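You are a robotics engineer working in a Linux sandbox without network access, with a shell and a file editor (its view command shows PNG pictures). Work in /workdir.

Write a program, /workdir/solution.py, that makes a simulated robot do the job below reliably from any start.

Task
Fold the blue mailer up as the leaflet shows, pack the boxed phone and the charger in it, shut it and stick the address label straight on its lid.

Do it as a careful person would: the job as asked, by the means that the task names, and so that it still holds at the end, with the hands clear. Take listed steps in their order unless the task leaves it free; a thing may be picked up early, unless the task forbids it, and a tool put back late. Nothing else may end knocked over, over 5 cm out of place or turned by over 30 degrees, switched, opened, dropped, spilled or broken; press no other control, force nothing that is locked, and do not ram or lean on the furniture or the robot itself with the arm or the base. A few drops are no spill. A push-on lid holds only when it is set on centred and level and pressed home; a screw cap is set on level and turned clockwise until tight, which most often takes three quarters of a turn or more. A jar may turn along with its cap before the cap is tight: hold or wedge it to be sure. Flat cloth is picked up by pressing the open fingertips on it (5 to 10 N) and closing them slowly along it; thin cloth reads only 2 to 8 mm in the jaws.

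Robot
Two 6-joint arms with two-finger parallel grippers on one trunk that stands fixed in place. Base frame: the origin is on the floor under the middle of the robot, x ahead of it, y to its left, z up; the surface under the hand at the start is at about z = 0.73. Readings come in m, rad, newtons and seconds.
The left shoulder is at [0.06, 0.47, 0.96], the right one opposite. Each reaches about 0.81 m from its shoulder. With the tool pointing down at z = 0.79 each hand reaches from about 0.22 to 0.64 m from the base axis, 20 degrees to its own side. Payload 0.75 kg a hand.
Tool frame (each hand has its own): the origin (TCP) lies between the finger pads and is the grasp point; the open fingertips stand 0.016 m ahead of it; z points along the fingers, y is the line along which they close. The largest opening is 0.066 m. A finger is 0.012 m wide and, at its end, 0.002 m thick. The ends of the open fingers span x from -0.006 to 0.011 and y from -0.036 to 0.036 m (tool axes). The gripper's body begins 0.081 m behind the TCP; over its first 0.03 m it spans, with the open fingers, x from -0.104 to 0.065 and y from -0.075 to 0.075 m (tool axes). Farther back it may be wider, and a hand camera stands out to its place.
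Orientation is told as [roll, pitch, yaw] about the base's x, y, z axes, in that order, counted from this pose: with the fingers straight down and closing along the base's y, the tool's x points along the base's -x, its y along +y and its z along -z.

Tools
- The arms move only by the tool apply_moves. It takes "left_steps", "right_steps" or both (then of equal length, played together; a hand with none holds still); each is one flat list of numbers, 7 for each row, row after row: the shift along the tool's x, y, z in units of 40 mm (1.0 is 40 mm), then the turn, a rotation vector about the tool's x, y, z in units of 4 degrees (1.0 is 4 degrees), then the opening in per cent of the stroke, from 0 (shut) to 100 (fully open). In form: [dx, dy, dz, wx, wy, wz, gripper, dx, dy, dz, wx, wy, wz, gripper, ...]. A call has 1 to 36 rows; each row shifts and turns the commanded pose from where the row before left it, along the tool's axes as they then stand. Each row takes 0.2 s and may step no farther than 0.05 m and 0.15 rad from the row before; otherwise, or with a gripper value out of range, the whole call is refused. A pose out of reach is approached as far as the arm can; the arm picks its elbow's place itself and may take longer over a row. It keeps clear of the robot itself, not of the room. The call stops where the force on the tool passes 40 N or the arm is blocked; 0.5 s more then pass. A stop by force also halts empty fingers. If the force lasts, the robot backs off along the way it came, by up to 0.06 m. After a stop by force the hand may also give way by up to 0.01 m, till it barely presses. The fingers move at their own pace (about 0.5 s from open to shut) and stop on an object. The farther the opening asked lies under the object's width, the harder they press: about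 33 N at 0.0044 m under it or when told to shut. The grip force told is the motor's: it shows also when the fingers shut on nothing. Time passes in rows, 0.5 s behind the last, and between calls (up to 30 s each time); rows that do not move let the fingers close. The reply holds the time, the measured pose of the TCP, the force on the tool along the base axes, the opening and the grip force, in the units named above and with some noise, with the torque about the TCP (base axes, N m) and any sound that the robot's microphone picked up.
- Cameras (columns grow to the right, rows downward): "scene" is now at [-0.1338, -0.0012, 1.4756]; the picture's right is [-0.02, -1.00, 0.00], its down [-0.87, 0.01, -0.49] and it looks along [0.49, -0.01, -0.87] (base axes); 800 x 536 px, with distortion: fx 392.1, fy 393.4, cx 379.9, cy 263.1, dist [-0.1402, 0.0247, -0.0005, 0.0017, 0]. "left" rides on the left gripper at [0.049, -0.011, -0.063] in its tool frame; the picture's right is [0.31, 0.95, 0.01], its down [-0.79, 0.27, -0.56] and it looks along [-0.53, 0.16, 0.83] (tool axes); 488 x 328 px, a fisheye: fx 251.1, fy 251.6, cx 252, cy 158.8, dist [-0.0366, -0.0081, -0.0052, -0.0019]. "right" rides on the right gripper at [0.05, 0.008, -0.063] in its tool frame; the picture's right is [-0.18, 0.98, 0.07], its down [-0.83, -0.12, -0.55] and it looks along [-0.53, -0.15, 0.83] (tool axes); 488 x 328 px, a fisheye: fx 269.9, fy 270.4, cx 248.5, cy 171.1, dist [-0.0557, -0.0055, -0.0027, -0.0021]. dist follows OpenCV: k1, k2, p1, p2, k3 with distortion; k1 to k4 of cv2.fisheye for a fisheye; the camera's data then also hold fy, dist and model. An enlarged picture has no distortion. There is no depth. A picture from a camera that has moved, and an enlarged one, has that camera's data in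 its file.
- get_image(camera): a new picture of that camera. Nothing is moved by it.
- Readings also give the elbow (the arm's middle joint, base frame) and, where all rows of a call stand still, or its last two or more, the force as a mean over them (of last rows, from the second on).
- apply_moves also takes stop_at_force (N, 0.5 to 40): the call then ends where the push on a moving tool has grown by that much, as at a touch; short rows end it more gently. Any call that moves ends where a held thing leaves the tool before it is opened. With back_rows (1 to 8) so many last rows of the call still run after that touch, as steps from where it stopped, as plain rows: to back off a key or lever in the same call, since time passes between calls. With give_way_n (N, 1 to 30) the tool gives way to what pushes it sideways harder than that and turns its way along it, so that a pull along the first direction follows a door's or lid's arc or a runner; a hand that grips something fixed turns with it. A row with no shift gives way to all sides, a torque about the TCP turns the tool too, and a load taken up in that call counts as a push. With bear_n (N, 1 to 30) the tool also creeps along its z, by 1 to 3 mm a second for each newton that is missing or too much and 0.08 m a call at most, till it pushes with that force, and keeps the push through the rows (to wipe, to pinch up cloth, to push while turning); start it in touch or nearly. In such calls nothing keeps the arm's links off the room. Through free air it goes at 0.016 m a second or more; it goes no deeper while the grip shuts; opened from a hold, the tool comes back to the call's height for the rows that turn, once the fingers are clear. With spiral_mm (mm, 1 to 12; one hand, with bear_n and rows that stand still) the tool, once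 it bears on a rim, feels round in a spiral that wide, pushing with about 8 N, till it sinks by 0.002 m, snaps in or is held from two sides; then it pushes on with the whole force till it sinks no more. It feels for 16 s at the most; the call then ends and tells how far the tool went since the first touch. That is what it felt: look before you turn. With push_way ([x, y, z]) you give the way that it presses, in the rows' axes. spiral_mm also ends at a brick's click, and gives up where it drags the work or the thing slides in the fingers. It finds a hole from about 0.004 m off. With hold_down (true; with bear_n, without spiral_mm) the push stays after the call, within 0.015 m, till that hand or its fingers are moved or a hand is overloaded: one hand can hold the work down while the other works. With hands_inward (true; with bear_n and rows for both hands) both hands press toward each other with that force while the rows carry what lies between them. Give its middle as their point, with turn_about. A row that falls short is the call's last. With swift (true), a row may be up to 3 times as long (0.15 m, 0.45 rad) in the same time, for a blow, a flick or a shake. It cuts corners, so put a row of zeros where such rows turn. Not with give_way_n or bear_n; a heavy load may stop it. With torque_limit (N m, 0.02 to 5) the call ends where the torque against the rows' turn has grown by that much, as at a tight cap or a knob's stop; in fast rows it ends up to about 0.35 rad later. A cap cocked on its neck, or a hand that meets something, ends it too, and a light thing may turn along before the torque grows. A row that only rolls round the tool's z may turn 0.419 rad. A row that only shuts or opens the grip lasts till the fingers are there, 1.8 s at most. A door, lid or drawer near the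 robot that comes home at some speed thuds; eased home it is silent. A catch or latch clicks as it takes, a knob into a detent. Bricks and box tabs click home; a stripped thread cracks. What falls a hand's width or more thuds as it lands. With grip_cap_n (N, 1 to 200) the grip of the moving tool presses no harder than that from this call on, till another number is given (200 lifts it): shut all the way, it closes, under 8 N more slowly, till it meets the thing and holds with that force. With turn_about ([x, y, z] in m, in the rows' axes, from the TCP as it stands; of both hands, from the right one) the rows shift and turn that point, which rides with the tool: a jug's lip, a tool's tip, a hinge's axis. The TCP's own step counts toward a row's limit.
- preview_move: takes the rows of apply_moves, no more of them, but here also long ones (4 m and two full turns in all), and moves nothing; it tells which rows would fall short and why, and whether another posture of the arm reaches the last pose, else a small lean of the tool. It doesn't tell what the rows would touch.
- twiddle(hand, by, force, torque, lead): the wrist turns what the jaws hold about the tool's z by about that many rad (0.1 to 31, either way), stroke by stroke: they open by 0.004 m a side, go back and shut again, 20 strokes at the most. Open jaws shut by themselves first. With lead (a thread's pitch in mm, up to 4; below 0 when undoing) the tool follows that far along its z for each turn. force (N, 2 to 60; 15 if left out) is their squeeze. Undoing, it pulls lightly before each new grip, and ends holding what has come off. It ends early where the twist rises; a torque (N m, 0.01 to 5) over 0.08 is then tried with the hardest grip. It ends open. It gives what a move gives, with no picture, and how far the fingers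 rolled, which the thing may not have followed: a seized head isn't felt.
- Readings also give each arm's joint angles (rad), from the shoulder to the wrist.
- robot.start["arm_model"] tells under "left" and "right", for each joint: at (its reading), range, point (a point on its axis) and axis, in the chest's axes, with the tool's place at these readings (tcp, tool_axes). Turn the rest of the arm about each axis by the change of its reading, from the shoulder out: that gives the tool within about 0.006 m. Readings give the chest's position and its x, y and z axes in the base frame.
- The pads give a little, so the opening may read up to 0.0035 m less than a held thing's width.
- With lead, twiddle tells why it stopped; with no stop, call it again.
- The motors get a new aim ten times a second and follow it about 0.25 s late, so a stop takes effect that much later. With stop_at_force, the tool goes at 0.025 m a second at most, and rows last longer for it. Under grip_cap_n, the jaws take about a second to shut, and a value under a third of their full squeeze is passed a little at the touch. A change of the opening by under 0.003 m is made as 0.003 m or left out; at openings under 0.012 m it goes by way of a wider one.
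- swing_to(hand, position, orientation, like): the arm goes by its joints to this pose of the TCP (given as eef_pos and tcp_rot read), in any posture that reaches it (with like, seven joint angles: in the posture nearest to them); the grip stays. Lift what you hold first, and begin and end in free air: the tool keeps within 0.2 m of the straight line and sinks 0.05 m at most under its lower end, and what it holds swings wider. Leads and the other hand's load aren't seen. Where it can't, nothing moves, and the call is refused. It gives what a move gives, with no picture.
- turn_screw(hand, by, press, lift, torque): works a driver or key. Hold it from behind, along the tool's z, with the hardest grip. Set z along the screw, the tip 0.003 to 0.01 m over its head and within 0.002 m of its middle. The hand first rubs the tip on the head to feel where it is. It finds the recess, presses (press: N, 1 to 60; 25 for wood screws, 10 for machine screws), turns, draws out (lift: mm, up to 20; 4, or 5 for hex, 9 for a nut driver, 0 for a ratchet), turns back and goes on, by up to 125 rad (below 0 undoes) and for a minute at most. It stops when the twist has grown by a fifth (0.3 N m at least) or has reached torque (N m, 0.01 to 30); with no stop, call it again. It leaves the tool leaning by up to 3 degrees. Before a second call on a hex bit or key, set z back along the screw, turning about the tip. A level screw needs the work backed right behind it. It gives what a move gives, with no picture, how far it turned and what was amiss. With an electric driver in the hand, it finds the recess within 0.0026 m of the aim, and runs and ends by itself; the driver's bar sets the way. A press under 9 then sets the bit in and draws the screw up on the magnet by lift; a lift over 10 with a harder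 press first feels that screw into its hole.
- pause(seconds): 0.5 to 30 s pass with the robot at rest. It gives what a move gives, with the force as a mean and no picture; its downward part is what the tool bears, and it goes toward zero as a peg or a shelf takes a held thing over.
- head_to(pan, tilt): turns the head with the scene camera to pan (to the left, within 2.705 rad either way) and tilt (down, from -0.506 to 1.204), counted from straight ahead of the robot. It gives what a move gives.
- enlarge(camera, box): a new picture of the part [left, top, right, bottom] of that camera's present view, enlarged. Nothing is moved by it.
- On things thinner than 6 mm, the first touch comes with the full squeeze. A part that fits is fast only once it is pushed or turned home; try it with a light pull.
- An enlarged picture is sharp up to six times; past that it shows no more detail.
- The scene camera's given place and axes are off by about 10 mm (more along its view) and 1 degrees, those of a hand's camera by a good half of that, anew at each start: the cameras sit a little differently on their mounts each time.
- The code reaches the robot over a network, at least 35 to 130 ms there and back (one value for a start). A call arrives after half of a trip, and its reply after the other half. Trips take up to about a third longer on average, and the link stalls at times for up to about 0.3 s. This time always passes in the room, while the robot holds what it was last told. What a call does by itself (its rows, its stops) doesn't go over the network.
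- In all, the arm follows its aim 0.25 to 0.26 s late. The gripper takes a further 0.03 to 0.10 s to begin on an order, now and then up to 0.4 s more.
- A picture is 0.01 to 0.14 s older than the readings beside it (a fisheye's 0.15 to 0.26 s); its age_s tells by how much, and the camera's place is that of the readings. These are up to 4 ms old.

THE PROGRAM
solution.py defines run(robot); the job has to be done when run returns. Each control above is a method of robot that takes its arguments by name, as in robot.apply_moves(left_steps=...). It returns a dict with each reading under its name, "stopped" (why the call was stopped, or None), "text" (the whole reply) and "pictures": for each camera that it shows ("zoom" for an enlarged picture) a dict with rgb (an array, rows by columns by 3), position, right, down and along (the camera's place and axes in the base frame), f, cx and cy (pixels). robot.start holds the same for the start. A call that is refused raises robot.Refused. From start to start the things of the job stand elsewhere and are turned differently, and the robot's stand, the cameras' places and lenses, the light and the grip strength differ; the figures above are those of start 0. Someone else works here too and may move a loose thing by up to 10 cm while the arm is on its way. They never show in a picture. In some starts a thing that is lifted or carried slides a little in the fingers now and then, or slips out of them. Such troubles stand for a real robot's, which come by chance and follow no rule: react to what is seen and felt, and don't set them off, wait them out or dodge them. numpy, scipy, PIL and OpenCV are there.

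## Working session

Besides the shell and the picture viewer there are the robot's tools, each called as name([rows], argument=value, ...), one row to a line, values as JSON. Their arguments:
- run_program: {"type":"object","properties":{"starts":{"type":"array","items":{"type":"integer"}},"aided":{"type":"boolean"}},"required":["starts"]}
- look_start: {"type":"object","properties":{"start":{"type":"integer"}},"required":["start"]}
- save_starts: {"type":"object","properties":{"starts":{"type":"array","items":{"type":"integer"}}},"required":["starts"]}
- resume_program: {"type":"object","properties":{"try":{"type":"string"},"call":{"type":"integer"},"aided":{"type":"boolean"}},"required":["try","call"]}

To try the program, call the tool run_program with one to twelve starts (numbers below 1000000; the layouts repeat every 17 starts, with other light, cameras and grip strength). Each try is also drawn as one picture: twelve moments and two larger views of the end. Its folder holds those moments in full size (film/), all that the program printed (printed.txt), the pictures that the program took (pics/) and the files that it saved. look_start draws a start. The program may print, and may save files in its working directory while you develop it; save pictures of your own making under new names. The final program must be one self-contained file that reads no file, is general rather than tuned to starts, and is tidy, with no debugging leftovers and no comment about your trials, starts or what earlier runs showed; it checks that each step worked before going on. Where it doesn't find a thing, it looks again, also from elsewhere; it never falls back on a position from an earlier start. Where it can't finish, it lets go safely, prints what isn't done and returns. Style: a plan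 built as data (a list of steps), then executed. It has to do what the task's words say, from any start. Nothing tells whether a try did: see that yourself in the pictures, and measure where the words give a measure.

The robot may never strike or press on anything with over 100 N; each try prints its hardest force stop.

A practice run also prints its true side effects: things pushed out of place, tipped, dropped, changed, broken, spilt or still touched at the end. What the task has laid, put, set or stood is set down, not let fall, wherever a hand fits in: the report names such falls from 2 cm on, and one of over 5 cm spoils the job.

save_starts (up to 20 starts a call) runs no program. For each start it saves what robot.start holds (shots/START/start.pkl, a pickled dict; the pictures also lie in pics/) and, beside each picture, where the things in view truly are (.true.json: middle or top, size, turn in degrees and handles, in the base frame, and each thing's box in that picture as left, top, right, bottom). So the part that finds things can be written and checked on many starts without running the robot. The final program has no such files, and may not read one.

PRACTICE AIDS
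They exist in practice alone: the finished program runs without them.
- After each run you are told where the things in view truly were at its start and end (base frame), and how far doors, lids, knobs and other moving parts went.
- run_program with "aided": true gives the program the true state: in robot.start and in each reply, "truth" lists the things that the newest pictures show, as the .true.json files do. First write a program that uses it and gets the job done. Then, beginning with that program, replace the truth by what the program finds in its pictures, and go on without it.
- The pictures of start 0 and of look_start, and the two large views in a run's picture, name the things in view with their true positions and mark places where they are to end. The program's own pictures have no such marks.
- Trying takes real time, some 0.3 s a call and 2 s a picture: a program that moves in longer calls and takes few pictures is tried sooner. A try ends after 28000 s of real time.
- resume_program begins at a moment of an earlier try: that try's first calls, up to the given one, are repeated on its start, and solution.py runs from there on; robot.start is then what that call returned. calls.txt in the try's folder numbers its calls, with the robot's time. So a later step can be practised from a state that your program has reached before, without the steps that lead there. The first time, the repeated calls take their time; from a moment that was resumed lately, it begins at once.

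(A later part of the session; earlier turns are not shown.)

run_program(starts=[8,5,13,14], aided=true)

```text
start 8: the program ran to its end; ended at 815 s after 307 calls; force stops 0; side effects: none; picture: runs/054_start8/film.png
truly, at the start (base frame, m): blue mailer middle [0.338, 0.002, 0.728], turned -83.0 degrees; boxed phone middle [0.522, 0.42, 0.735], turned -39.0 degrees; blue mailer inside top [0.342, 0.002, 0.73], turned -83.0 degrees; charger middle [0.52, 0.267, 0.736], turned -76.0 degrees; address label middle [0.505, -0.302, 0.802], turned -90.0 degrees; blue mailer left inner wall middle [0.315, 0.188, 0.728], turned to -0.0 degrees (shut 90.0, open 0.0); blue mailer left wall top middle [0.319, 0.156, 0.728], turned to -0.0 degrees (shut 90.0, open 0.0); blue mailer left outer wall middle [0.323, 0.124, 0.728], turned to -0.0 degrees (shut 90.0, open 0.0); blue mailer left back ear middle [0.403, 0.123, 0.728], turned to 0.0 degrees (shut 90.0, open 0.0); blue mailer left lid wing middle [0.484, 0.124, 0.728], turned to 0.0 degrees (shut 90.0, open 0.0); blue mailer left front ear middle [0.245, 0.103, 0.728], turned to -0.0 degrees (shut 90.0, open 0.0); blue mailer back wall middle [0.418, 0.012, 0.728], turned to -0.0 degrees (shut 90.0, open 0.0); blue mailer right front ear middle [0.273, -0.12, 0.728], turned to -0.0 degrees (shut 90.0, open 0.0); blue mailer front wall middle [0.258, -0.008, 0.728], turned to 0.0 degrees (shut 90.0, open 0.0); blue mailer right outer wall middle [0.353, -0.12, 0.728], turned to -0.0 degrees (shut 90.0, open 0.0); blue mailer lid middle [0.497, 0.021, 0.728], turned to -0.0 degrees (shut 90.0, open 0.0)
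truly, at the end (base frame, m): blue mailer middle [0.372, 0.074, 0.728], turned -88.0 degrees; boxed phone middle [0.522, 0.42, 0.735], turned -39.0 degrees; blue mailer inside top [0.376, 0.074, 0.73], turned -88.0 degrees; charger middle [0.52, 0.267, 0.736], turned -76.0 degrees; address label middle [0.505, -0.302, 0.802], turned -90.0 degrees; blue mailer right inner wall middle [0.379, -0.098, 0.771], turned to 9.2 degrees (shut 90.0, open 0.0); blue mailer left lid wing middle [0.431, 0.178, 0.837], turned to 22.0 degrees (shut 90.0, open 0.0); blue mailer left inner wall middle [0.365, 0.262, 0.73], turned to -0.0 degrees (shut 90.0, open 0.0); blue mailer right wall top middle [0.378, -0.079, 0.746], turned to 28.5 degrees (shut 90.0, open 0.0); blue mailer left wall top middle [0.366, 0.23, 0.729], turned to 0.2 degrees (shut 90.0, open 0.0); blue mailer right lid wing middle [0.44, -0.026, 0.837], turned to 18.3 degrees (shut 90.0, open 0.0); blue mailer left front ear middle [0.335, 0.168, 0.759], turned to 77.2 degrees (shut 90.0, open 0.0); blue mailer left back ear middle [0.403, 0.166, 0.76], turned to 87.8 degrees (shut 90.0, open 0.0); blue mailer left outer wall middle [0.367, 0.197, 0.729], turned to 0.6 degrees (shut 90.0, open 0.0); blue mailer right front ear middle [0.342, -0.019, 0.759], turned to 84.0 degrees (shut 90.0, open 0.0); blue mailer right outer wall middle [0.377, -0.048, 0.736], turned to 14.9 degrees (shut 90.0, open 0.0)
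truly, parts that move: blue mailer left inner wall turns from 90 (shut) to 0 (open) degrees: -0 at the start, -0 to -0 on the way, -0 at the end; blue mailer left wall top turns from 90 (shut) to 0 (open) degrees: -0 at the start, -0 to 0.3 on the way, 0.2 at the end; blue mailer left outer wall turns from 90 (shut) to 0 (open) degrees: -0 at the start, -0 to 1.3 on the way, 0.6 at the end; blue mailer left back ear turns from 90 (shut) to 0 (open) degrees: 0 at the start, -6.8 to 158 on the way, 87.8 at the end; blue mailer left lid wing turns from 90 (shut) to 0 (open) degrees: 0 at the start, -16.3 to 39 on the way, 22 at the end; blue mailer left front ear turns from 90 (shut) to 0 (open) degrees: -0 at the start, -11.7 to 156.5 on the way, 77.2 at the end; blue mailer back wall turns from 90 (shut) to 0 (open) degrees: -0 at the start, -0 to 93.8 on the way, 92.7 at the end; blue mailer right front ear turns from 90 (shut) to 0 (open) degrees: -0 at the start, -11.7 to 156.5 on the way, 84 at the end

start 5: the program ran to its end; ended at 332 s after 151 calls; force stops 0; side effects: none; picture: runs/054_start5/film.png
truly, at the start (base frame, m): blue mailer middle [0.294, 0.073, 0.732], turned -123.0 degrees; boxed phone middle [0.418, 0.439, 0.739], turned -101.0 degrees; blue mailer inside top [0.297, 0.071, 0.734], turned -123.0 degrees; charger middle [0.267, 0.32, 0.739], turned 128.0 degrees; address label middle [0.428, -0.215, 0.806], turned -114.0 degrees; blue mailer right outer wall middle [0.227, -0.031, 0.732], turned to -0.0 degrees (shut 90.0, open 0.0); blue mailer right back ear middle [0.3, -0.065, 0.732], turned to 0.0 degrees (shut 90.0, open 0.0); blue mailer back wall middle [0.362, 0.029, 0.732], turned to -0.0 degrees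 (shut 90.0, open 0.0); blue mailer right wall top middle [0.21, -0.059, 0.732], turned to -0.0 degrees (shut 90.0, open 0.0); blue mailer right front ear middle [0.166, 0.021, 0.732], turned to -0.0 degrees (shut 90.0, open 0.0); blue mailer right inner wall middle [0.192, -0.086, 0.732], turned to -0.0 degrees (shut 90.0, open 0.0); blue mailer front wall middle [0.226, 0.116, 0.732], turned to 0.0 degrees (shut 90.0, open 0.0); blue mailer right lid wing middle [0.373, -0.101, 0.732], turned to 0.0 degrees (shut 90.0, open 0.0); blue mailer lid middle [0.429, -0.014, 0.732], turned to -0.0 degrees (shut 90.0, open 0.0); blue mailer left back ear middle [0.421, 0.124, 0.732], turned to 0.0 degrees (shut 90.0, open 0.0); blue mailer left inner wall middle [0.395, 0.231, 0.732], turned to -0.0 degrees (shut 90.0, open 0.0)
truly, at the end (base frame, m): blue mailer middle [0.296, 0.023, 0.732], turned -89.0 degrees; boxed phone middle [0.503, 0.44, 0.739], turned -100.0 degrees; blue mailer inside top [0.3, 0.023, 0.734], turned -89.0 degrees; charger middle [0.3, 0.413, 0.739], turned 128.0 degrees; address label middle [0.428, -0.215, 0.806], turned -114.0 degrees; blue mailer right inner wall middle [0.298, -0.165, 0.732], turned to -0.0 degrees (shut 90.0, open 0.0); blue mailer right wall top middle [0.298, -0.133, 0.732], turned to 0.4 degrees (shut 90.0, open 0.0); blue mailer left inner wall middle [0.294, 0.211, 0.732], turned to -0.0 degrees (shut 90.0, open 0.0); blue mailer right outer wall middle [0.297, -0.1, 0.732], turned to 0.0 degrees (shut 90.0, open 0.0); blue mailer left wall top middle [0.294, 0.179, 0.732], turned to 0.3 degrees (shut 90.0, open 0.0); blue mailer left outer wall middle [0.295, 0.146, 0.732], turned to -0.0 degrees (shut 90.0, open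 0.0); blue mailer right front ear middle [0.218, -0.09, 0.732], turned to 0.0 degrees (shut 90.0, open 0.0); blue mailer right back ear middle [0.377, -0.089, 0.732], turned to 0.1 degrees (shut 90.0, open 0.0); blue mailer left front ear middle [0.215, 0.134, 0.732], turned to 0.0 degrees (shut 90.0, open 0.0); label feeder middle [0.469, -0.233, 0.768], turned -114.0 degrees; blue mailer left back ear middle [0.374, 0.136, 0.732], turned to 0.1 degrees (shut 90.0, open 0.0)
truly, parts that move: blue mailer right outer wall turns from 90 (shut) to 0 (open) degrees: -0 at the start, -0.1 to -0 on the way, 0 at the end; blue mailer right back ear turns from 90 (shut) to 0 (open) degrees: 0 at the start, 0 to 0.1 on the way, 0.1 at the end; blue mailer back wall turns from 90 (shut) to 0 (open) degrees: -0 at the start, -0 to -0 on the way, 0 at the end; blue mailer right wall top turns from 90 (shut) to 0 (open) degrees: -0 at the start, -0 to 0.4 on the way, 0.4 at the end; blue mailer right front ear turns from 90 (shut) to 0 (open) degrees: -0 at the start, -0 to -0 on the way, 0 at the end; blue mailer right inner wall turns from 90 (shut) to 0 (open) degrees: -0 at the start, -0 to -0 on the way, -0 at the end; blue mailer front wall turns from 90 (shut) to 0 (open) degrees: 0 at the start, 0 to 0.1 on the way, 0.1 at the end; blue mailer right lid wing turns from 90 (shut) to 0 (open) degrees: 0 at the start, 0 to 0 on the way, 0 at the end

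start 13: the program ran to its end; ended at 601 s after 251 calls; force stops 0; side effects: none; picture: runs/054_start13/film.png
truly, at the start (base frame, m): blue mailer middle [0.332, -0.087, 0.721], turned -96.0 degrees; boxed phone middle [0.537, 0.073, 0.728], turned 178.0 degrees; blue mailer inside top [0.336, -0.087, 0.723], turned -96.0 degrees; charger middle [0.268, 0.262, 0.729], turned -77.0 degrees; address label middle [0.458, -0.444, 0.795], turned -106.0 degrees; blue mailer left inner wall middle [0.352, 0.1, 0.721], turned to -0.0 degrees (shut 90.0, open 0.0); blue mailer left wall top middle [0.348, 0.068, 0.721], turned to -0.0 degrees (shut 90.0, open 0.0); blue mailer left back ear middle [0.423, 0.017, 0.721], turned to 0.0 degrees (shut 90.0, open 0.0); blue mailer left outer wall middle [0.345, 0.036, 0.721], turned to -0.0 degrees (shut 90.0, open 0.0); blue mailer left lid wing middle [0.503, -0.001, 0.721], turned to 0.0 degrees (shut 90.0, open 0.0); blue mailer left front ear middle [0.265, 0.033, 0.721], turned to -0.0 degrees (shut 90.0, open 0.0); blue mailer right back ear middle [0.4, -0.207, 0.721], turned to 0.0 degrees (shut 90.0, open 0.0); blue mailer right inner wall middle [0.313, -0.274, 0.721], turned to -0.0 degrees (shut 90.0, open 0.0); blue mailer right wall top middle [0.316, -0.242, 0.721], turned to -0.0 degrees (shut 90.0, open 0.0); blue mailer right outer wall middle [0.32, -0.209, 0.721], turned to -0.0 degrees (shut 90.0, open 0.0); blue mailer back wall middle [0.413, -0.095, 0.721], turned to -0.0 degrees (shut 90.0, open 0.0)
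truly, at the end (base frame, m): blue mailer middle [0.3, -0.016, 0.722], turned -86.0 degrees; boxed phone middle [0.539, 0.285, 0.728], turned 178.0 degrees; blue mailer inside top [0.304, -0.016, 0.723], turned -86.0 degrees; charger middle [0.3, 0.293, 0.729], turned -76.0 degrees; address label middle [0.458, -0.444, 0.795], turned -106.0 degrees; blue mailer left inner wall middle [0.287, 0.171, 0.722], turned to -0.0 degrees (shut 90.0, open 0.0); blue mailer right inner wall middle [0.314, -0.203, 0.722], turned to -0.1 degrees (shut 90.0, open 0.0); blue mailer left wall top middle [0.289, 0.139, 0.722], turned to 0.2 degrees (shut 90.0, open 0.0); blue mailer right wall top middle [0.312, -0.172, 0.722], turned to -0.0 degrees (shut 90.0, open 0.0); blue mailer right front ear middle [0.243, -0.133, 0.746], turned to -12.6 degrees (shut 90.0, open 0.0); blue mailer left front ear middle [0.227, 0.091, 0.746], turned to -11.1 degrees (shut 90.0, open 0.0); blue mailer left outer wall middle [0.291, 0.107, 0.722], turned to 0.0 degrees (shut 90.0, open 0.0); blue mailer right outer wall middle [0.31, -0.139, 0.722], turned to 0.1 degrees (shut 90.0, open 0.0); blue mailer left back ear middle [0.368, 0.102, 0.736], turned to 0.6 degrees (shut 90.0, open 0.0); blue mailer right back ear middle [0.384, -0.123, 0.736], turned to 0.6 degrees (shut 90.0, open 0.0); blue mailer left lid wing middle [0.435, 0.097, 0.781], turned to 8.9 degrees (shut 90.0, open 0.0)
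truly, parts that move: blue mailer left inner wall turns from 90 (shut) to 0 (open) degrees: -0 at the start, -0 to -0 on the way, -0 at the end; blue mailer left wall top turns from 90 (shut) to 0 (open) degrees: -0 at the start, -0 to 0.3 on the way, 0.2 at the end; blue mailer left back ear turns from 90 (shut) to 0 (open) degrees: 0 at the start, 0 to 0.6 on the way, 0.6 at the end; blue mailer left outer wall turns from 90 (shut) to 0 (open) degrees: -0 at the start, -0 to 1.6 on the way, 0 at the end; blue mailer left lid wing turns from 90 (shut) to 0 (open) degrees: 0 at the start, -5.4 to 38.9 on the way, 8.9 at the end; blue mailer left front ear turns from 90 (shut) to 0 (open) degrees: -0 at the start, -27.9 to 1.3 on the way, -11.1 at the end; blue mailer right back ear turns from 90 (shut) to 0 (open) degrees: 0 at the start, 0 to 0.6 on the way, 0.6 at the end; blue mailer right inner wall turns from 90 (shut) to 0 (open) degrees: -0 at the start, -0.1 to -0 on the way, -0.1 at the end

start 14: the program ran to its end; ended at 906 s after 338 calls; force stops 0; side effects: none; picture: runs/054_start14/film.png
truly, at the start (base frame, m): blue mailer middle [0.358, 0.063, 0.735], turned -126.0 degrees; boxed phone middle [0.635, 0.186, 0.742], turned -1.0 degrees; blue mailer inside top [0.361, 0.06, 0.737], turned -126.0 degrees; charger middle [0.524, 0.381, 0.742], turned 104.0 degrees; address label middle [0.478, -0.389, 0.809], turned -79.0 degrees; blue mailer front wall middle [0.293, 0.11, 0.735], turned to 0.0 degrees (shut 90.0, open 0.0); blue mailer right outer wall middle [0.285, -0.037, 0.735], turned to -0.0 degrees (shut 90.0, open 0.0); blue mailer left front ear middle [0.36, 0.201, 0.735], turned to -0.0 degrees (shut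 90.0, open 0.0); blue mailer right wall top middle [0.266, -0.063, 0.735], turned to -0.0 degrees (shut 90.0, open 0.0); blue mailer right inner wall middle [0.247, -0.089, 0.735], turned to -0.0 degrees (shut 90.0, open 0.0); blue mailer right back ear middle [0.356, -0.075, 0.735], turned to 0.0 degrees (shut 90.0, open 0.0); blue mailer right front ear middle [0.227, 0.019, 0.735], turned to -0.0 degrees (shut 90.0, open 0.0); blue mailer left outer wall middle [0.43, 0.162, 0.735], turned to -0.0 degrees (shut 90.0, open 0.0); blue mailer left wall top middle [0.45, 0.189, 0.735], turned to -0.0 degrees (shut 90.0, open 0.0); blue mailer left inner wall middle [0.469, 0.215, 0.735], turned to -0.0 degrees (shut 90.0, open 0.0); blue mailer back wall middle [0.423, 0.015, 0.735], turned to -0.0 degrees (shut 90.0, open 0.0)
truly, at the end (base frame, m): blue mailer middle [0.352, 0.047, 0.735], turned -86.0 degrees; boxed phone middle [0.579, 0.278, 0.742], turned -1.0 degrees; blue mailer inside top [0.356, 0.047, 0.737], turned -86.0 degrees; address label middle [0.478, -0.389, 0.809], turned -79.0 degrees; blue mailer right inner wall middle [0.363, -0.128, 0.774], turned to -0.0 degrees (shut 90.0, open 0.0); blue mailer left lid wing middle [0.399, 0.148, 0.845], turned to 41.4 degrees (shut 90.0, open 0.0); blue mailer left inner wall middle [0.341, 0.234, 0.737], turned to -0.0 degrees (shut 90.0, open 0.0); blue mailer right wall top middle [0.362, -0.106, 0.75], turned to 36.2 degrees (shut 90.0, open 0.0); blue mailer right lid wing middle [0.426, -0.052, 0.843], turned to -0.8 degrees (shut 90.0, open 0.0); blue mailer left wall top middle [0.343, 0.202, 0.736], turned to 0.1 degrees (shut 90.0, open 0.0); blue mailer left front ear middle [0.309, 0.136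, 0.769], turned to 83.9 degrees (shut 90.0, open 0.0); blue mailer left outer wall middle [0.345, 0.169, 0.736], turned to 0.6 degrees (shut 90.0, open 0.0); blue mailer left back ear middle [0.38, 0.138, 0.767], turned to 90.1 degrees (shut 90.0, open 0.0); blue mailer right front ear middle [0.32, -0.049, 0.769], turned to 81.7 degrees (shut 90.0, open 0.0); blue mailer right outer wall middle [0.36, -0.075, 0.742], turned to 12.1 degrees (shut 90.0, open 0.0); blue mailer right back ear middle [0.392, -0.042, 0.767], turned to 87.6 degrees (shut 90.0, open 0.0)
truly, parts that move: blue mailer front wall turns from 90 (shut) to 0 (open) degrees: 0 at the start, 0 to 136.5 on the way, 73.1 at the end; blue mailer right outer wall turns from 90 (shut) to 0 (open) degrees: -0 at the start, -0 to 32.4 on the way, 12.1 at the end; blue mailer left front ear turns from 90 (shut) to 0 (open) degrees: -0 at the start, -3.8 to 151.5 on the way, 83.9 at the end; blue mailer right wall top turns from 90 (shut) to 0 (open) degrees: -0 at the start, -0 to 46 on the way, 36.2 at the end; blue mailer right inner wall turns from 90 (shut) to 0 (open) degrees: -0 at the start, -0.4 to 2.7 on the way, -0 at the end; blue mailer right back ear turns from 90 (shut) to 0 (open) degrees: 0 at the start, -1.3 to 154.3 on the way, 87.6 at the end; blue mailer right front ear turns from 90 (shut) to 0 (open) degrees: -0 at the start, -3.8 to 169.7 on the way, 81.7 at the end; blue mailer left outer wall turns from 90 (shut) to 0 (open) degrees: -0 at the start, -0 to 2.2 on the way, 0.6 at the end
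```

```bash
cd /workdir; grep -v "^#[0-9]* park |$" runs/054_start8/out.txt | cut -c1-170 | sed -n '14,175p'
```

```text
#38 see {} 
STEP 0 lift the edge of a wing call 38 t 46
#40 move_mailer L[39 126 9] e[-1 3 0] F[-3 3 4] g0.0 R[40 -123 9] e[0 0 0] F[-1 -2 1] g0.0 |
#41 move_mailer L[40 125 3] e[0 2 1] F[0 3 20] g0.0 R[40 -123 2] e[0 0 0] F[0 -1 14] g0.0 |
#42 move_mailer L[14 125 3] e[6 -1 1] F[1 0 7] g0.0 R[9 -122 3] e[4 -1 1] F[3 2 6] g0.0 | box(312 -1 728 y6 t0)
#43 move_mailer L[42 122 79] e[2 -1 -1] F[-1 1 -4] g0.0 R[41 -125 79] e[1 -2 -1] F[1 0 -3] g0.0 |
#45 see {} 
#47 prise_wing L[120 140 101] e[0 0 1] F[-3 5 0] g64.4 |
#48 prise L[166 70 9] e[0 -1 0] F[-3 4 2] g64.4 |
#49 prise L[165 70 5] e[-1 -1 3] F[-1 0 19] g64.4 |
#50 prise L[166 72 4] e[0 2 2] F[-6 11 21] g58.3 |
#51 prise L[167 74 4] e[1 3 2] F[-4 11 19] g50.8 | lw30
#52 prise L[169 69 10] e[3 -2 7] F[0 2 -2] g34.6 | lw10 box(314 -4 728 y5 t0)
#53 prise L[166 72 18] e[0 1 -2] F[3 -4 -3] g65.9 |
#54 prise L[166 70 71] e[0 -1 1] F[4 -6 -2] g65.9 |
#56 see {'left wing': None} 
STEP 1 raise the back wall call 56 t 85
#57 hold_down R[-11 -56 9] e[-1 -1 0] F[0 -1 2] g0.0 |
#58 hold_down R[-11 -56 2] e[-1 -1 0] F[1 2 20] g0.0 |
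#60 raise_back L[176 140 8] e[0 -2 -1] F[-5 2 3] g36.0 |
#61 raise_back L[178 120 2] e[2 0 -1] F[-4 3 3] g36.0 |
#62 raise_back L[175 101 21] e[-1 -3 1] F[1 -4 0] g1.8 | B2 lw39
#63 swing_back L[76 108 122] e[-1 -2 -1] F[-2 -2 2] g1.8 | B71 L10 lw-1 box(310 -3 728 y8 t0)
#64 let_go R[-29 -87 60] e[0 -1 -1] F[3 3 -3] g0.0 |
#66 swing_back L[22 109 124] e[2 -1 2] F[2 -2 -2] g1.8 | B94 L13 lw-6 box(309 -3 731 y7 t1)
#67 swing_back L[123 109 103] e[0 0 -2] F[4 0 -5] g1.8 | B50 L2 lw14 box(312 -1 729 y7 t0)
#68 release L[122 108 101] e[1 -1 -1] F[2 -1 -5] g40.0 | B44 lw9
#69 release L[106 176 114] e[0 -1 0] F[3 -2 -4] g40.0 | B41
#72 see {'back': 41} 
STEP 2 lift the edge of the front wall call 72 t 138
#74 move_mailer L[18 125 8] e[-2 2 -1] F[0 0 2] g0.0 R[21 -123 11] e[1 0 2] F[-1 -1 2] g0.0 |
#75 move_mailer L[18 125 3] e[-2 2 1] F[-2 6 18] g0.0 R[21 -124 2] e[1 -1 0] F[1 -1 17] g0.0 |
#76 move_mailer L[87 119 3] e[-4 0 1] F[-4 3 20] g0.0 R[56 -129 2] e[-1 -4 0] F[-4 -5 18] g0.0 | B38 L0 box(360 3 728 y1 t0)
#77 move_mailer L[19 121 80] e[-1 -2 0] F[-1 1 -3] g0.0 R[19 -125 78] e[-1 -2 -2] F[1 -1 -3] g0.0 |
#79 see {} 
#80 move_mailer L[20 122 10] e[0 -1 1] F[1 0 2] g0.0 R[20 -123 12] e[0 0 3] F[-1 0 2] g0.0 |
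#81 move_mailer L[18 123 3] e[-2 0 1] F[-1 2 16] g0.0 R[19 -123 3] e[-1 0 1] F[1 0 13] g0.0 |
#82 move_mailer L[24 124 3] e[-4 2 1] F[-3 5 16] g0.0 R[20 -123 2] e[-1 0 0] F[1 0 10] g0.0 | box(362 2 728 y1 t0)
#83 move_mailer L[19 121 79] e[-1 -2 -1] F[-1 1 -2] g0.0 R[19 -123 78] e[-1 0 -2] F[1 0 -3] g0.0 |
#85 see {} 
#87 prise L[-50 39 9] e[-2 -1 0] F[-1 1 0] g64.4 |
#88 prise L[-49 39 3] e[-2 -1 1] F[3 -1 15] g64.1 |
#89 prise L[-52 39 2] e[-4 -1 0] F[-4 3 16] g59.0 | box(360 3 728 y1 t0)
#90 prise L[-52 38 3] e[-5 -2 1] F[-8 5 18] g55.8 | F38
#91 prise L[-46 38 7] e[2 -2 4] F[-1 -1 -2] g33.8 | F14 box(365 2 728 y0 t0)
#92 prise L[-49 40 20] e[-2 0 0] F[2 -3 -2] g65.9 |
#93 prise L[-48 39 70] e[0 -1 0] F[3 -5 -1] g65.9 |
#95 see {'front': 14} 
STEP 3 fold the front wall up call 95 t 190
#96 hold_down R[32 -13 10] e[0 -1 1] F[-3 -4 1] g28.8 |
#97 hold_down R[33 -12 3] e[1 0 1] F[3 3 18] g28.8 |
#98 fold_front L[-114 41 28] e[0 -1 1] F[0 0 1] g64.8 |
#99 fold_front L[-114 41 4] e[-1 -1 1] F[-1 3 2] g64.8 |
#100 fold_front L[-14 42 33] e[3 0 5] F[-6 5 12] g30.6 | F139 lfe-7 rfe-7 box(368 1 728 y0 t0)
#102 fold_front L[-65 41 42] e[-1 -1 -1] F[-1 2 -2] g29.9 | F84 lfe-0 rfe-0
#103 let_go L[-49 73 103] e[0 -1 0] F[4 -5 -3] g29.9 |
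#104 let_go R[36 -49 72] e[4 0 1] F[4 3 -2] g28.8 |
#106 see {'front': 84} 
STEP 4 fold the back wall up call 106 t 230
#108 hold_down R[-23 -56 7] e[-1 -1 -2] F[-2 -3 2] g0.0 |
#109 hold_down R[-21 -54 2] e[1 1 0] F[1 1 24] g0.0 | box(369 3 728 y0 t0)
#111 pinch_wing L[135 159 98] e[1 1 -1] F[-2 0 2] g42.8 |
#112 pinch_wing L[147 107 81] e[0 -1 -1] F[-4 2 2] g42.8 |
#113 pinch_wing L[143 106 85] e[0 -1 -2] F[5 -3 -6] g1.8 | L-2 lw24
#114 swing_back L[61 109 123] e[1 -1 -3] F[5 -2 -8] g1.8 | B83 L5 lw1
#115 let_go R[-28 -86 81] e[3 1 -1] F[3 4 -2] g0.0 | box(368 3 731 y0 t2)
#116 park | F81 B81
#117 swing_back L[-49 107 76] e[4 -1 5] F[3 -1 -1] g1.8 | F83 B140 L14 lbe-3 lw-16
#119 swing_back L[58 110 124] e[0 0 -2] F[-4 1 2] g1.8 | B86 L2 lbe-1 lw1 box(367 3 729 y0 t1)
#120 release L[58 110 122] e[1 0 -2] F[-4 1 3] g40.0 | B82
#121 release L[58 179 124] e[1 -1 0] F[5 -1 -5] g40.0 |
#124 see {'back': 82} 
STEP 5 fold the left back ear in call 124 t 308
#126 fold_back_ear R[-3 -52 8] e[1 -1 -1] F[-2 -4 2] g0.0 |
#127 fold_back_ear R[-2 -50 2] e[1 -2 0] F[2 -2 22] g0.0 |
#128 fold_back_ear R[-1 -51 2] e[3 -2 0] F[-2 -5 21] g0.0 | B74
#129 fold_ear L[80 126 30] e[0 -1 1] F[-4 3 2] g60.8 |
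#130 fold_ear L[56 58 42] e[3 0 2] F[-4 6 2] g0.0 | B64 L-0 lbe158 lw29
#132 fold_ear L[18 109 91] e[1 -1 0] F[3 -4 -3] g9.4 | lbe93
#134 fold_back_ear R[-9 -71 79] e[2 0 -1] F[4 4 -2] g0.0 |
#136 see {'left back ear': None} 
STEP 6 fold the right back ear in call 136 t 350
#137 fold_back_ear L[-2 51 9] e[2 0 0] F[-3 4 3] g0.0 |
#138 fold_back_ear L[-2 49 2] e[1 1 0] F[1 -1 18] g0.0 |
#139 fold_back_ear L[-1 50 3] e[2 1 1] F[-1 4 18] g0.0 |
#140 fold_ear R[84 -128 27] e[1 -2 -1] F[-2 -4 3] g61.2 |
#141 fold_ear R[58 -59 40] e[4 -1 0] F[-3 -5 2] g0.0 | B60 rbe164 rw29 box(367 5 728 y-1 t0)
#143 fold_ear R[22 -109 92] e[2 1 0] F[3 4 -3] g7.9 | B62 rbe96
#144 park | lw22
#145 fold_back_ear L[-11 69 80] e[0 -1 0] F[3 -5 -3] g0.0 |
#147 see {'right back ear': 96} 
STEP 7 fold the left front ear in call 147 t 386
#148 hold_front R[-52 -53 22] e[0 -1 0] F[-2 -2 1] g25.9 |
#149 hold_front R[-51 -51 22] e[1 1 0] F[1 3 14] g1.8 | F90
#150 fold_ear L[-70 126 38] e[0 -1 0] F[-3 4 2] g0.0 |
#151 fold_ear L[-27 62 38] e[-2 -2 0] F[-3 5 2] g0.0 | lfe156
#153 fold_ear L[-22 114 82] e[1 0 0] F[2 -5 -4] g0.0 | lfe91
#155 release R[-51 -53 22] e[1 1 0] F[0 0 -3] g19.8 | F84 B64
#156 release R[-49 -74 88] e[3 1 0] F[3 4 -2] g19.8 |
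#158 see {'left front ear': 91} 
STEP 8 fold the right front ear in call 158 t 418
#159 hold_front L[-51 50 24] e[1 -2 2] F[-3 4 1] g25.6 |
#160 hold_front L[-52 50 24] e[0 -3 2] F[1 -3 15] g1.8 | F90
#161 fold_ear R[-69 -128 36] e[0 -1 -2] F[-2 -3 3] g0.0 |
#162 fold_ear R[-27 -62 37] e[-2 2 -1] F[-3 -5 2] g0.0 | rfe156
#164 fold_ear R[-20 -113 80] e[3 0 -1] F[4 4 -2] g0.0 | rfe91
#166 release L[-49 49 26] e[3 -6 5] F[-1 1 -2] g19.8 | F84
#167 release L[-50 75 89] e[2 -1 1] F[3 -4 -3] g19.8 |
#169 see {'right front ear': 91} 
STEP 9 crease the right side wall call 169 t 450
#170 hold_front L[-51 49 23] e[1 -3 1] F[-2 3 3] g24.8 |
#171 hold_front L[-50 48 23] e[2 -4 1] F[5 -6 18] g1.8 | F90 box(369 5 728 y1 t0)
#172 move_mailer L[-43 105 23] e[0 -3 1] F[3 -4 17] g1.8 | B65 box(371 56 728 y-6 t0)
#173 release L[-51 51 23] e[1 -3 2] F[-2 1 -4] g23.8 | F84
#174 release L[-52 74 88] e[0 -2 0] F[4 -4 -3] g23.8 |
#176 see {} 
#178 hold_side L[10 88 10] e[0 -1 0] F[-2 3 2] g40.7 |
#179 hold_side L[10 89 4] e[-1 0 0] F[-1 1 17] g40.7 |
#181 pinch_wing R[103 -149 151] e[3 0 1] F[1 0 2] g44.3 |
#182 pinch_wing R[95 -105 120] e[3 0 0] F[-4 -3 1] g44.3 |
#183 pinch_wing R[101 -109 116] e[0 1 0] F[-5 -1 2] g1.8 | rw6
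#184 hold_side R[53 -109 126] e[4 1 0] F[4 3 -2] g1.8 | B87 L5 rw-0
#185 hold_side L[10 90 6] e[0 0 0] F[1 -2 9] g1.8 | B91 L1 lfe88 lbe87 rw2 box(373 55 728 y-4 t0)
#186 release R[53 -111 124] e[4 0 -1] F[3 1 -3] g19.8 | rw12
#187 release R[50 -167 163] e[2 1 -2] F[3 3 -3] g19.8 |
#189 hold_down R[-18 -143 12] e[2 2 3] F[0 1 1] g0.0 |
#190 hold_down R[-19 -144 2] e[1 1 0] F[-3 -6 19] g0.0 |
#191 crease_side L[-2 -89 -5] e[-2 5 -5] F[-4 8 3] g1.8 | ro33 box(372 41 779 y-3 t33)
#192 crease_side L[-1 -93 0] e[-1 0 0] F[2 -4 -2] g1.8 | ro6 box(373 55 739 y-3 t6)
#193 let_go R[-20 -164 72] e[2 1 0] F[2 4 -2] g0.0 | ro11
#194 crease_side L[8 91 4] e[-2 1 -2] F[0 1 8] g1.8 | box(374 55 728 y-2 t0)
#196 see {'right outer': None} 
STEP 10 roll and lock the right side wall call 196 t 531
#198 roll_side R[-17 -225 12] e[1 -2 0] F[-2 -3 2] g0.0 |
#199 roll_side R[-15 -220 5] e[3 -8 -2] F[-5 -15 4] g0.0 | B93 box(375 57 728 y-2 t0)
#200 roll_side R[-16 -63 93] e[-1 1 -2] F[-3 -5 0] g0.0 | L-1 rw19
#201 roll_side R[-8 -79 19] e[0 3 -2] F[2 7 -3] g13.7 | ro14 rt26 ri9
#202 roll_side R[-5 -92 7] e[1 -2 -4] F[-3 -3 2] g23.8 |
#203 roll_side R[-5 -90 11] e[2 0 -1] F[2 4 -4] g1.8 | rfe87 box(376 58 730 y-2 t1)
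roll and lock the right side wall: the right hand has no hold on the rolled wall
#204 release L[8 92 4] e[0 -1 0] F[0 1 10] g15.1 | B82
#205 release L[-26 99 50] e[-5 5 -16] F[4 -3 -3] g15.8 | F82 B80 box(371 60 730 y1 t1)
#206 release R[-7 -90 11] e[0 0 1] F[-1 0 -3] g15.8 | lfe86 box(371 60 728 y1 t0)
#207 release R[-19 -87 91] e[3 2 12] F[3 5 -2] g15.8 |
#208 park | lfe79 box(371 62 728 y0 t0)
#211 see {'right outer': 14, 'right inner': 35} 
#213 hold_side L[11 90 10] e[1 0 0] F[-2 3 2] g40.7 |
#214 hold_side L[11 90 4] e[1 0 0] F[-2 2 16] g40.7 |
#216 pinch_wing R[72 -153 156] e[2 -1 -1] F[5 1 -3] g42.8 |
#217 pinch_wing R[64 -110 126] e[0 -3 1] F[-4 -4 1] g42.8 |
#218 pinch_wing R[72 -111 125] e[-1 -1 0] F[-5 -2 3] g1.8 | rw-0
#219 hold_side R[52 -110 127] e[2 0 1] F[4 0 -2] g1.8 | B88 L4
#220 hold_side L[11 91 7] e[0 2 1] F[3 -1 9] g1.8 | B90 L2 lfe88 lbe89 box(370 64 729 y1 t0)
#221 release R[48 -109 124] e[-1 2 0] F[4 2 -3] g19.8 | rw11
#222 release R[48 -168 164] e[0 1 -1] F[4 3 -4] g19.8 |
#224 roll_side R[-18 -203 47] e[0 1 -1] F[-1 0 1] g0.0 |
#225 roll_side R[-19 -193 44] e[-1 0 2] F[-2 -3 1] g0.0 | ro11 rt32 ri13
#226 roll_side R[-20 -63 93] e[-4 1 -2] F[-3 -5 0] g0.0 | B92 L-1 lfe92 lbe93 rw19 box(367 72 728 y-1 t0)
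#227 roll_side R[-12 -80 19] e[-3 2 -2] F[3 7 -2] g13.7 | ro14 rt26 ri9 box(369 71 728 y0 t0)
#228 roll_side R[-9 -93 8] e[-2 -3 -3] F[-2 -4 2] g23.8 | rw17
#229 roll_side R[-9 -91 10] e[-2 -1 -2] F[-2 0 -5] g2.2 | rfe79 box(367 69 729 y0 t0)
roll and lock the right side wall: the right hand has no hold on the rolled wall
```

```bash
cd /workdir; cat > log.sh <<'E'
#!/bin/bash
# log.sh RUN from to : trace lines between calls
cd /workdir; awk -v a=$2 -v b=$3 '/^#/{n=substr($1,2)+0} n>=a&&n<=b' runs/$1*/out.txt | grep -v "^#[0-9]* park |$" | cut -c1-${4:-170}
E
chmod +x log.sh; ./log.sh 054_start5 38 92; echo; ./log.sh 054_start14 215 240 | tail -22;  grep -n "^STEP\|^[a-z]" runs/054_start13/out.txt | cut -c1-150
```

```text
#38 locate boxed phone 
#39 slide L[-89 373 24] e[-1 -1 -1] F[2 1 2] g24.1 |
#40 slide L[-89 373 17] e[-1 0 0] F[-3 0 16] g24.5 |
#41 slide L[-11 423 16] e[-4 -1 -1] F[-4 -2 14] g23.8 | ph(503 440 739 y-100 t0)
#42 slide L[-9 425 108] e[-2 1 1] F[-1 -1 -4] g24.1 |
#43 clear_table L[-214 274 241] e[-1 0 -2] F[3 2 1] g24.1 |
#45 locate boxed phone 
#46 slide L[-155 192 52] e[-1 -1 0] F[2 0 2] g24.1 |
#47 locate charger 
#48 slide L[-155 193 25] e[-1 0 0] F[2 0 2] g24.1 |
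#49 slide L[-154 193 19] e[0 0 2] F[-3 1 23] g23.0 |
#50 slide L[-177 290 19] e[1 -1 2] F[-3 -3 18] g23.0 | ch(300 413 739 y128 t0)
#51 slide L[-178 290 106] e[0 -1 -1] F[1 0 -4] g24.1 |
#52 clear_table L[-214 275 242] e[-2 1 -1] F[0 0 -3] g24.1 |
#54 locate charger 
#56 see {} 
STEP 0 lift the edge of a wing call 56 t 83
#58 move_mailer L[40 122 10] e[0 -1 1] F[0 1 2] g0.0 R[40 -124 9] e[0 -1 0] F[0 1 2] g0.0 |
#59 move_mailer L[39 122 4] e[-1 -1 2] F[-3 2 16] g0.0 R[40 -125 3] e[0 -2 1] F[0 -5 24] g0.0 |
#60 move_mailer L[-28 119 4] e[5 -1 2] F[1 -2 3] g0.0 R[116 -73 4] e[-5 -2 2] F[-2 -5 17] g0.0 | box(299 69 732 y-1 t0)
#61 move_mailer L[40 124 80] e[0 1 0] F[-2 1 -5] g0.0 R[40 -122 81] e[0 1 1] F[0 1 -2] g0.0 |
#63 see {} 
#65 prise_wing L[119 140 101] e[-1 0 1] F[-4 3 1] g64.8 |
#66 prise L[166 70 10] e[0 -1 1] F[-3 3 3] g64.8 |
#67 prise L[165 68 7] e[-1 -2 5] F[-2 0 20] g64.8 |
#68 prise L[169 78 6] e[3 7 4] F[-8 11 24] g49.3 | box(301 68 732 y-2 t0)
#69 prise L[160 72 -7] e[-6 1 -9] F[-1 1 8] g0.0 | box(296 72 732 y0 t0)
lift the edge of a wing: the left hand has no hold on the card's edge
#70 release L[160 102 7] e[2 4 2] F[-3 5 18] g11.5 | box(297 70 732 y0 t0)
#71 release L[119 79 40] e[-5 7 -20] F[0 0 -3] g14.0 | box(288 65 732 y0 t0)
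#75 see {'left wing': None} 
STEP 1 raise the back wall call 75 t 126
#76 hold_down R[-11 -57 9] e[-1 -2 0] F[0 -1 2] g0.0 |
#77 hold_down R[-11 -56 4] e[-1 -1 2] F[0 2 20] g0.0 | box(289 67 732 y0 t0)
#79 raise_back L[177 143 9] e[1 1 0] F[-4 2 3] g34.9 |
#80 raise_back L[179 124 5] e[3 4 2] F[-4 4 4] g34.9 |
#81 raise_back L[177 103 20] e[1 0 0] F[2 -1 2] g0.0 |
raise the back wall: the left hand has no hold on the wing
#82 release L[174 103 19] e[-1 0 0] F[1 0 2] g14.0 |
#83 release L[167 161 54] e[-7 4 -11] F[5 -1 -3] g14.0 |
#84 release R[-8 -59 4] e[2 0 1] F[3 1 26] g13.0 | box(287 64 732 y0 t0)
#85 release R[-19 -93 32] e[-8 -17 -40] F[3 5 -4] g14.0 | box(278 47 732 y0 t0)
#90 see {'back': np.float64(0.0)} 
#92 move_mailer L[40 123 9] e[0 0 0] F[1 0 2] g0.0 R[39 -123 9] e[-1 0 0] F[0 1 2] g0.0 |

#216 release L[-49 54 20] e[3 0 -2] F[-1 0 -3] g20.0 | F82
#217 release L[-50 76 86] e[2 1 -2] F[4 -3 -2] g20.0 |
#219 see {'right front ear': 100} 
STEP 9 crease the right side wall call 219 t 590
#220 hold_front L[-50 53 20] e[2 0 -2] F[-3 4 2] g25.6 |
#221 hold_front L[-49 51 20] e[3 -1 -2] F[5 -6 13] g1.6 | F89 box(346 7 735 y-7 t0)
#222 move_mailer L[-21 79 20] e[0 1 -2] F[-3 -1 15] g1.6 | box(374 30 735 y-9 t0)
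#223 release L[-48 55 22] e[4 0 0] F[-2 1 -2] g24.0 | F82 B67 box(377 31 735 y-9 t0)
#224 release L[-49 76 87] e[3 0 -1] F[3 -3 -2] g24.0 |
#226 see {} 
#228 hold_side L[13 91 8] e[3 2 -2] F[-3 3 2] g40.8 |
#229 hold_side L[12 92 3] e[2 2 -1] F[-4 2 21] g40.8 |
#231 pinch_wing R[106 -154 144] e[-1 -1 -3] F[-2 0 1] g44.4 |
#232 pinch_wing R[98 -108 115] e[0 0 -2] F[-4 -3 1] g44.4 |
#233 pinch_wing R[95 -109 116] e[-2 1 -2] F[5 8 0] g1.6 | B69 rw5
#234 hold_side R[47 -109 124] e[-2 1 -2] F[5 9 -4] g1.6 | B92 lw37 rw1
#235 hold_side L[15 90 5] e[5 0 -1] F[3 -2 11] g2.0 | lbe89
#236 release R[48 -112 122] e[-1 -1 -2] F[3 3 -2] g20.0 |
#237 release R[48 -170 162] e[0 -1 -2] F[3 4 -3] g20.0 |
#239 hold_down R[-23 -147 6] e[-3 -2 -3] F[0 -1 2] g0.0 |
#240 hold_down R[-23 -147 2] e[-3 -2 0] F[0 -2 18] g0.0 | lw35
32:STEP 0 lift the edge of a wing call 56 t 86
51:STEP 1 raise the back wall call 74 t 128
66:STEP 2 lift the edge of the front wall call 90 t 182
94:STEP 3 fold the front wall up call 118 t 245
119:STEP 4 fold the back wall up call 143 t 318
142:fold the back wall up: the left hand has no hold on the wing
173:fold the back wall up: the left hand has no hold on the wing
205:fold the back wall up: the left hand has no hold on the wing
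216:fold the back wall up: the left hand has no hold on the front wall
```

```bash
cd /workdir; ls exp; grep -n -A32 "^def raise_side\|^def lift_side\|^def push_side" exp/s1.py exp/e2[0-9].py | cut -d- -f3- | cut -c1-200 | tail -50
```

```text
all.py
blank.py
cal.py
dev.py
e1.py
e10.py
e11.py
e12.py
e13.py
e14.py
e15.py
e16.py
e17.py
e18.py
e19.py
e2.py
e20.py
e21.py
e22.py
e23.py
e24.py
e25.py
e26.py
e27.py
e28.py
e29.py
e3.py
e30.py
e31.py
e32.py
e4.py
e5.py
e6.py
e7.py
e8.py
e9.py
geo.py
raw.py
s1.py
truth.py
```

```bash
cd /workdir; ./log.sh 054_start13 118 160; grep "^STEP\|^[a-z]\|see {'" runs/054_start14/out.txt | cut -c1-100; ./log.sh 054_start14 241 254
```

```text
#118 see {'front': 18} 
STEP 3 fold the front wall up call 118 t 245
#120 move_mailer L[19 122 7] e[-1 -1 -2] F[0 0 2] g0.0 R[20 -121 10] e[0 2 1] F[0 -1 2] g0.0 |
#121 move_mailer L[19 122 4] e[-1 -1 2] F[-3 3 18] g0.0 R[20 -121 2] e[0 2 0] F[2 1 12] g0.0 |
#122 move_mailer L[16 125 4] e[1 -4 2] F[1 -2 10] g0.0 R[6 -117 3] e[3 -1 1] F[0 0 2] g0.0 | box(370 -8 722 y1 t0)
#123 move_mailer L[20 122 80] e[0 -1 0] F[-1 1 -2] g0.0 R[22 -125 81] e[2 -2 1] F[1 -1 -4] g0.0 |
#125 see {} 
#126 move_mailer L[20 121 9] e[0 -2 0] F[1 -1 2] g0.0 R[18 -125 8] e[-2 -2 -1] F[-2 -3 2] g0.0 |
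#127 move_mailer L[19 122 4] e[-1 -1 2] F[-2 4 20] g0.0 R[18 -124 2] e[-2 -1 0] F[0 -3 16] g0.0 |
#128 move_mailer L[19 122 4] e[0 -5 2] F[-2 2 11] g0.0 R[18 -124 2] e[5 -4 0] F[5 1 7] g0.0 |
#129 move_mailer L[19 122 79] e[-1 -1 -1] F[-1 0 -4] g0.0 R[22 -125 80] e[2 -2 0] F[1 0 -4] g0.0 |
#131 see {} 
#133 hold_down R[32 -12 10] e[0 0 1] F[-4 -4 2] g28.2 |
#134 hold_down R[34 -11 4] e[2 1 2] F[3 3 20] g28.6 | B19
#135 fold_front L[-114 42 28] e[0 0 -2] F[1 -1 2] g64.9 |
#136 fold_front L[-114 42 3] e[-1 0 -1] F[-2 5 4] g64.9 |
#137 fold_front L[-21 44 29] e[-4 2 1] F[-13 12 17] g31.6 | F143 lfe-16 rfe-16
#139 fold_front L[-64 42 43] e[0 0 0] F[-2 3 -2] g30.3 | F88 B17 lfe-13 rfe-13
#140 let_go L[-50 74 103] e[-1 1 -1] F[3 -5 -2] g30.3 |
#141 let_go R[32 -48 72] e[0 1 1] F[4 5 -3] g28.2 | B28 box(378 -7 747 y0 t29)
#142 park | B-1
#143 see {'front': 88} 
STEP 4 fold the back wall up call 143 t 318
#144 hold_front L[-51 50 22] e[1 -2 0] F[-4 4 2] g25.2 | F86 B28 box(374 -14 733 y3 t13)
#145 hold_front L[-58 58 8] e[-6 6 -14] F[1 -2 3] g1.7 | F91 box(378 -5 723 y1 t1)
#146 move_mailer L[-116 58 8] e[-6 7 -14] F[0 -1 3] g1.7 | box(319 -7 723 y1 t1)
#147 release L[-51 51 24] e[1 -3 3] F[1 -2 -2] g23.8 | F83 box(324 -13 733 y1 t13)
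#148 release L[-53 76 87] e[-1 0 -1] F[2 -4 -1] g23.8 | box(315 -9 747 y5 t29)
#149 park | B-1 box(315 -5 747 y3 t29)
#150 see {} 
#153 hold_front L[-52 51 21] e[0 -2 -1] F[-3 4 2] g25.8 | B29 box(309 -8 732 y4 t12)
#154 hold_front L[-58 60 9] e[-6 8 -13] F[1 -2 3] g1.7 | F91 ro2 box(314 2 724 y3 t2)
#155 move_mailer L[-50 59 8] e[-5 9 -14] F[0 -2 2] g1.7 | box(319 -1 724 y0 t1)
#156 release L[-51 53 23] e[1 -1 1] F[-1 1 -2] g23.8 | F84 box(324 -6 732 y1 t12)
#157 release L[-52 76 87] e[0 0 -1] F[2 -4 -2] g23.8 | F82 box(313 -2 747 y5 t30)
#158 park | B-1 box(314 1 747 y3 t30)
#159 see {} 
STEP 0 lift the edge of a wing call 47 t 71
#65 see {'left wing': None} 
STEP 1 raise the back wall call 65 t 116
#81 see {'back': 41} 
STEP 2 lift the edge of the front wall call 81 t 170
lift the edge of the front wall: the left hand has no hold on the card's edge
#99 see {'front': 7} 
#122 see {'front': 18} 
STEP 3 fold the front wall up call 122 t 269
#147 see {'front': 81} 
STEP 4 fold the back wall up call 147 t 343
#174 see {'back': 82} 
STEP 5 fold the left back ear in call 174 t 444
#186 see {'left back ear': 95} 
STEP 6 fold the right back ear in call 186 t 487
#197 see {'right back ear': None} 
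STEP 7 fold the left front ear in call 197 t 524
#208 see {'left front ear': 88} 
STEP 8 fold the right front ear in call 208 t 557
#219 see {'right front ear': 100} 
STEP 9 crease the right side wall call 219 t 590
#246 see {'right outer': None} 
STEP 10 roll and lock the right side wall call 246 t 673
roll and lock the right side wall: the right hand has no hold on the rolled wall
#260 see {'right outer': 11, 'right inner': 35} 
roll and lock the right side wall: the right hand has no hold on the rolled wall
#286 see {'right outer': 12, 'right inner': 35} 
roll and lock the right side wall: the right hand has no hold on the rolled wall
#312 see {'right outer': 12, 'right inner': 36} 
roll and lock the right side wall: the right hand has no hold on the rolled wall
#338 see {'right outer': 12, 'right inner': 36} 
#241 crease_side L[3 -89 -7] e[3 5 -7] F[-4 7 3] g2.0 | F79 lw40 ro32 box(374 16 786 y-9 t32)
#242 crease_side L[4 -93 -2] e[4 1 -2] F[4 -5 -3] g1.6 | F81 lw36 ro6 box(377 29 745 y-9 t6)
#243 let_go R[-23 -167 70] e[-1 -2 -2] F[3 3 -2] g0.0 | ro11
#244 crease_side L[13 91 4] e[3 1 -2] F[-2 -1 16] g1.6 | box(377 31 735 y-9 t0)
#246 see {'right outer': None} 
STEP 10 roll and lock the right side wall call 246 t 673
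#247 roll_side R[-20 -225 11] e[-2 -2 -2] F[-3 -3 2] g0.0 |
#248 roll_side R[-20 -216 5] e[-2 -4 -2] F[-2 -10 2] g0.0 |
#249 roll_side R[-19 -64 91] e[-3 0 -4] F[-2 -5 0] g0.0 | box(378 33 735 y-10 t0)
#250 roll_side R[-11 -80 19] e[-3 2 -2] F[2 6 -3] g14.4 | rfe93 ro14 rt36
#251 roll_side R[-9 -93 6] e[-2 -3 -5] F[0 -1 3] g24.4 | rfe91 ro9
#252 roll_side R[-7 -89 13] e[0 1 1] F[2 5 -5] g2.4 | lw38 rfe83 box(379 33 738 y-9 t2)
roll and lock the right side wall: the right hand has no hold on the rolled wall
#253 release L[12 93 2] e[0 0 0] F[1 -1 12] g16.0 | B82 rfe86 ro11 box(378 30 738 y-9 t2)
#254 release L[-27 99 45] e[-8 7 -21] F[3 -4 -2] g16.0 | F79 B80 lw41 rfe83 box(370 34 738 y-4 t2)
```

```bash
cd /workdir; grep -n "^def " exp/s1.py exp/e2[0-5].py | cut -c1-120; cat exp/e24.py | cut -c1-220
```

```text
exp/s1.py:1:def keyed(table,a):
exp/s1.py:5:def ear(job,h,wall,w,hold=3,table=None):
exp/s1.py:19:def park(job,h,spin): job.go(h,job.at(h,(-20,190,130),lean(80,15,spin)))
exp/s1.py:20:def prop(job,h,x=-3,F=20):
exp/s1.py:24:def stand_back(job,h,to=93,spin=0):
exp/s1.py:31:def side(job,h,x=-18):
exp/s1.py:52:def wall_grip(job,h,g=0,F=0,z=20,**k):
exp/s1.py:54:def shift(job,h,goal):
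exp/s1.py:58:def tip_box(job,o,angle=32):
exp/s1.py:67:def ear_grip(job,h):
exp/s1.py:73:def flap_at(job,h,lid,flap=0,g=0,off=0,F=(0,0,0),d=33):
exp/s1.py:75:def lock(job,h):
exp/s1.py:83:def thing(job,name):
exp/s1.py:85:def pack(job,h,name,z):
exp/s1.py:94:def wing(job,h,top=155,hold=4):
exp/s1.py:104:def lab(job,tag):
exp/s1.py:107:def on_label(job,frame,g=0,dip=12,az=115,off=0,up=0,F=(0,0,0),deep=9):
exp/e20.py:1:def main(robot):
exp/e21.py:1:def main(robot):
exp/e22.py:1:def main(robot):
exp/e23.py:1:def main(robot):
exp/e24.py:1:def main(robot):
exp/e25.py:1:def main(robot):
def main(robot):
    job=resume(robot,'038_start8/ck_side.pkl'); body=job.body; h,o=HANDS; N=('Low','Lwt','Liw','BW','FW')
    def seat(h):
        N=[h[0].upper()+k for k in('ow','wt','iw')]+['BW','FW']
        wall_grip(job,h,0,0,20); wall_grip(job,h,24,0,20,rest=2); wall_grip(job,h,24,0,80)
        R=tilted(-10,0,60)
        job.go(h,job.at(h,(-8,88,80),R),job.at(h,(-8,88,68),R))
        for F in (8,16,24,32):
            job.go(h,job.at(h,(-8,88,62),R,force=(0,0,-F)),step=3,rest=2); note(job,h,F,*N)
        job.go(h,job.at(h,(-8,88,63),R),job.at(h,(-8,88,80),R)); note(job,h,'free',*N)
    seat(h)
    wall_grip(job,h,30,0,80); wall_grip(job,h,24,0,20); wall_grip(job,h,0,0,20,rest=3); wall_grip(job,h,0,10,20)
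    job.unclamp(o); job.go(o,job.at(o,(-20,150,90),tilted(-4,14,0))); see(job); report(body,job.box,'left'); save(job,'left')
    h,o=o,h; N=('Row','Rwt','Riw','BW','FW')
    job.hold(h,-20,145,tilted(-4,14,0),14)
    tip_box(job,o,40); job.let_go(h,(0,20,70)); note(job,h,'creased',*N); true_box(job); save(job,'creased')
    side(job,h); job.touch+=['ear']
    wall_grip(job,h,0,6,20,step=3,rest=4); note(job,h,'hard',*N)
    seat(h); park(job,h,60); see(job)
    report(body,job.box,'side'); save(job,'sides')
```

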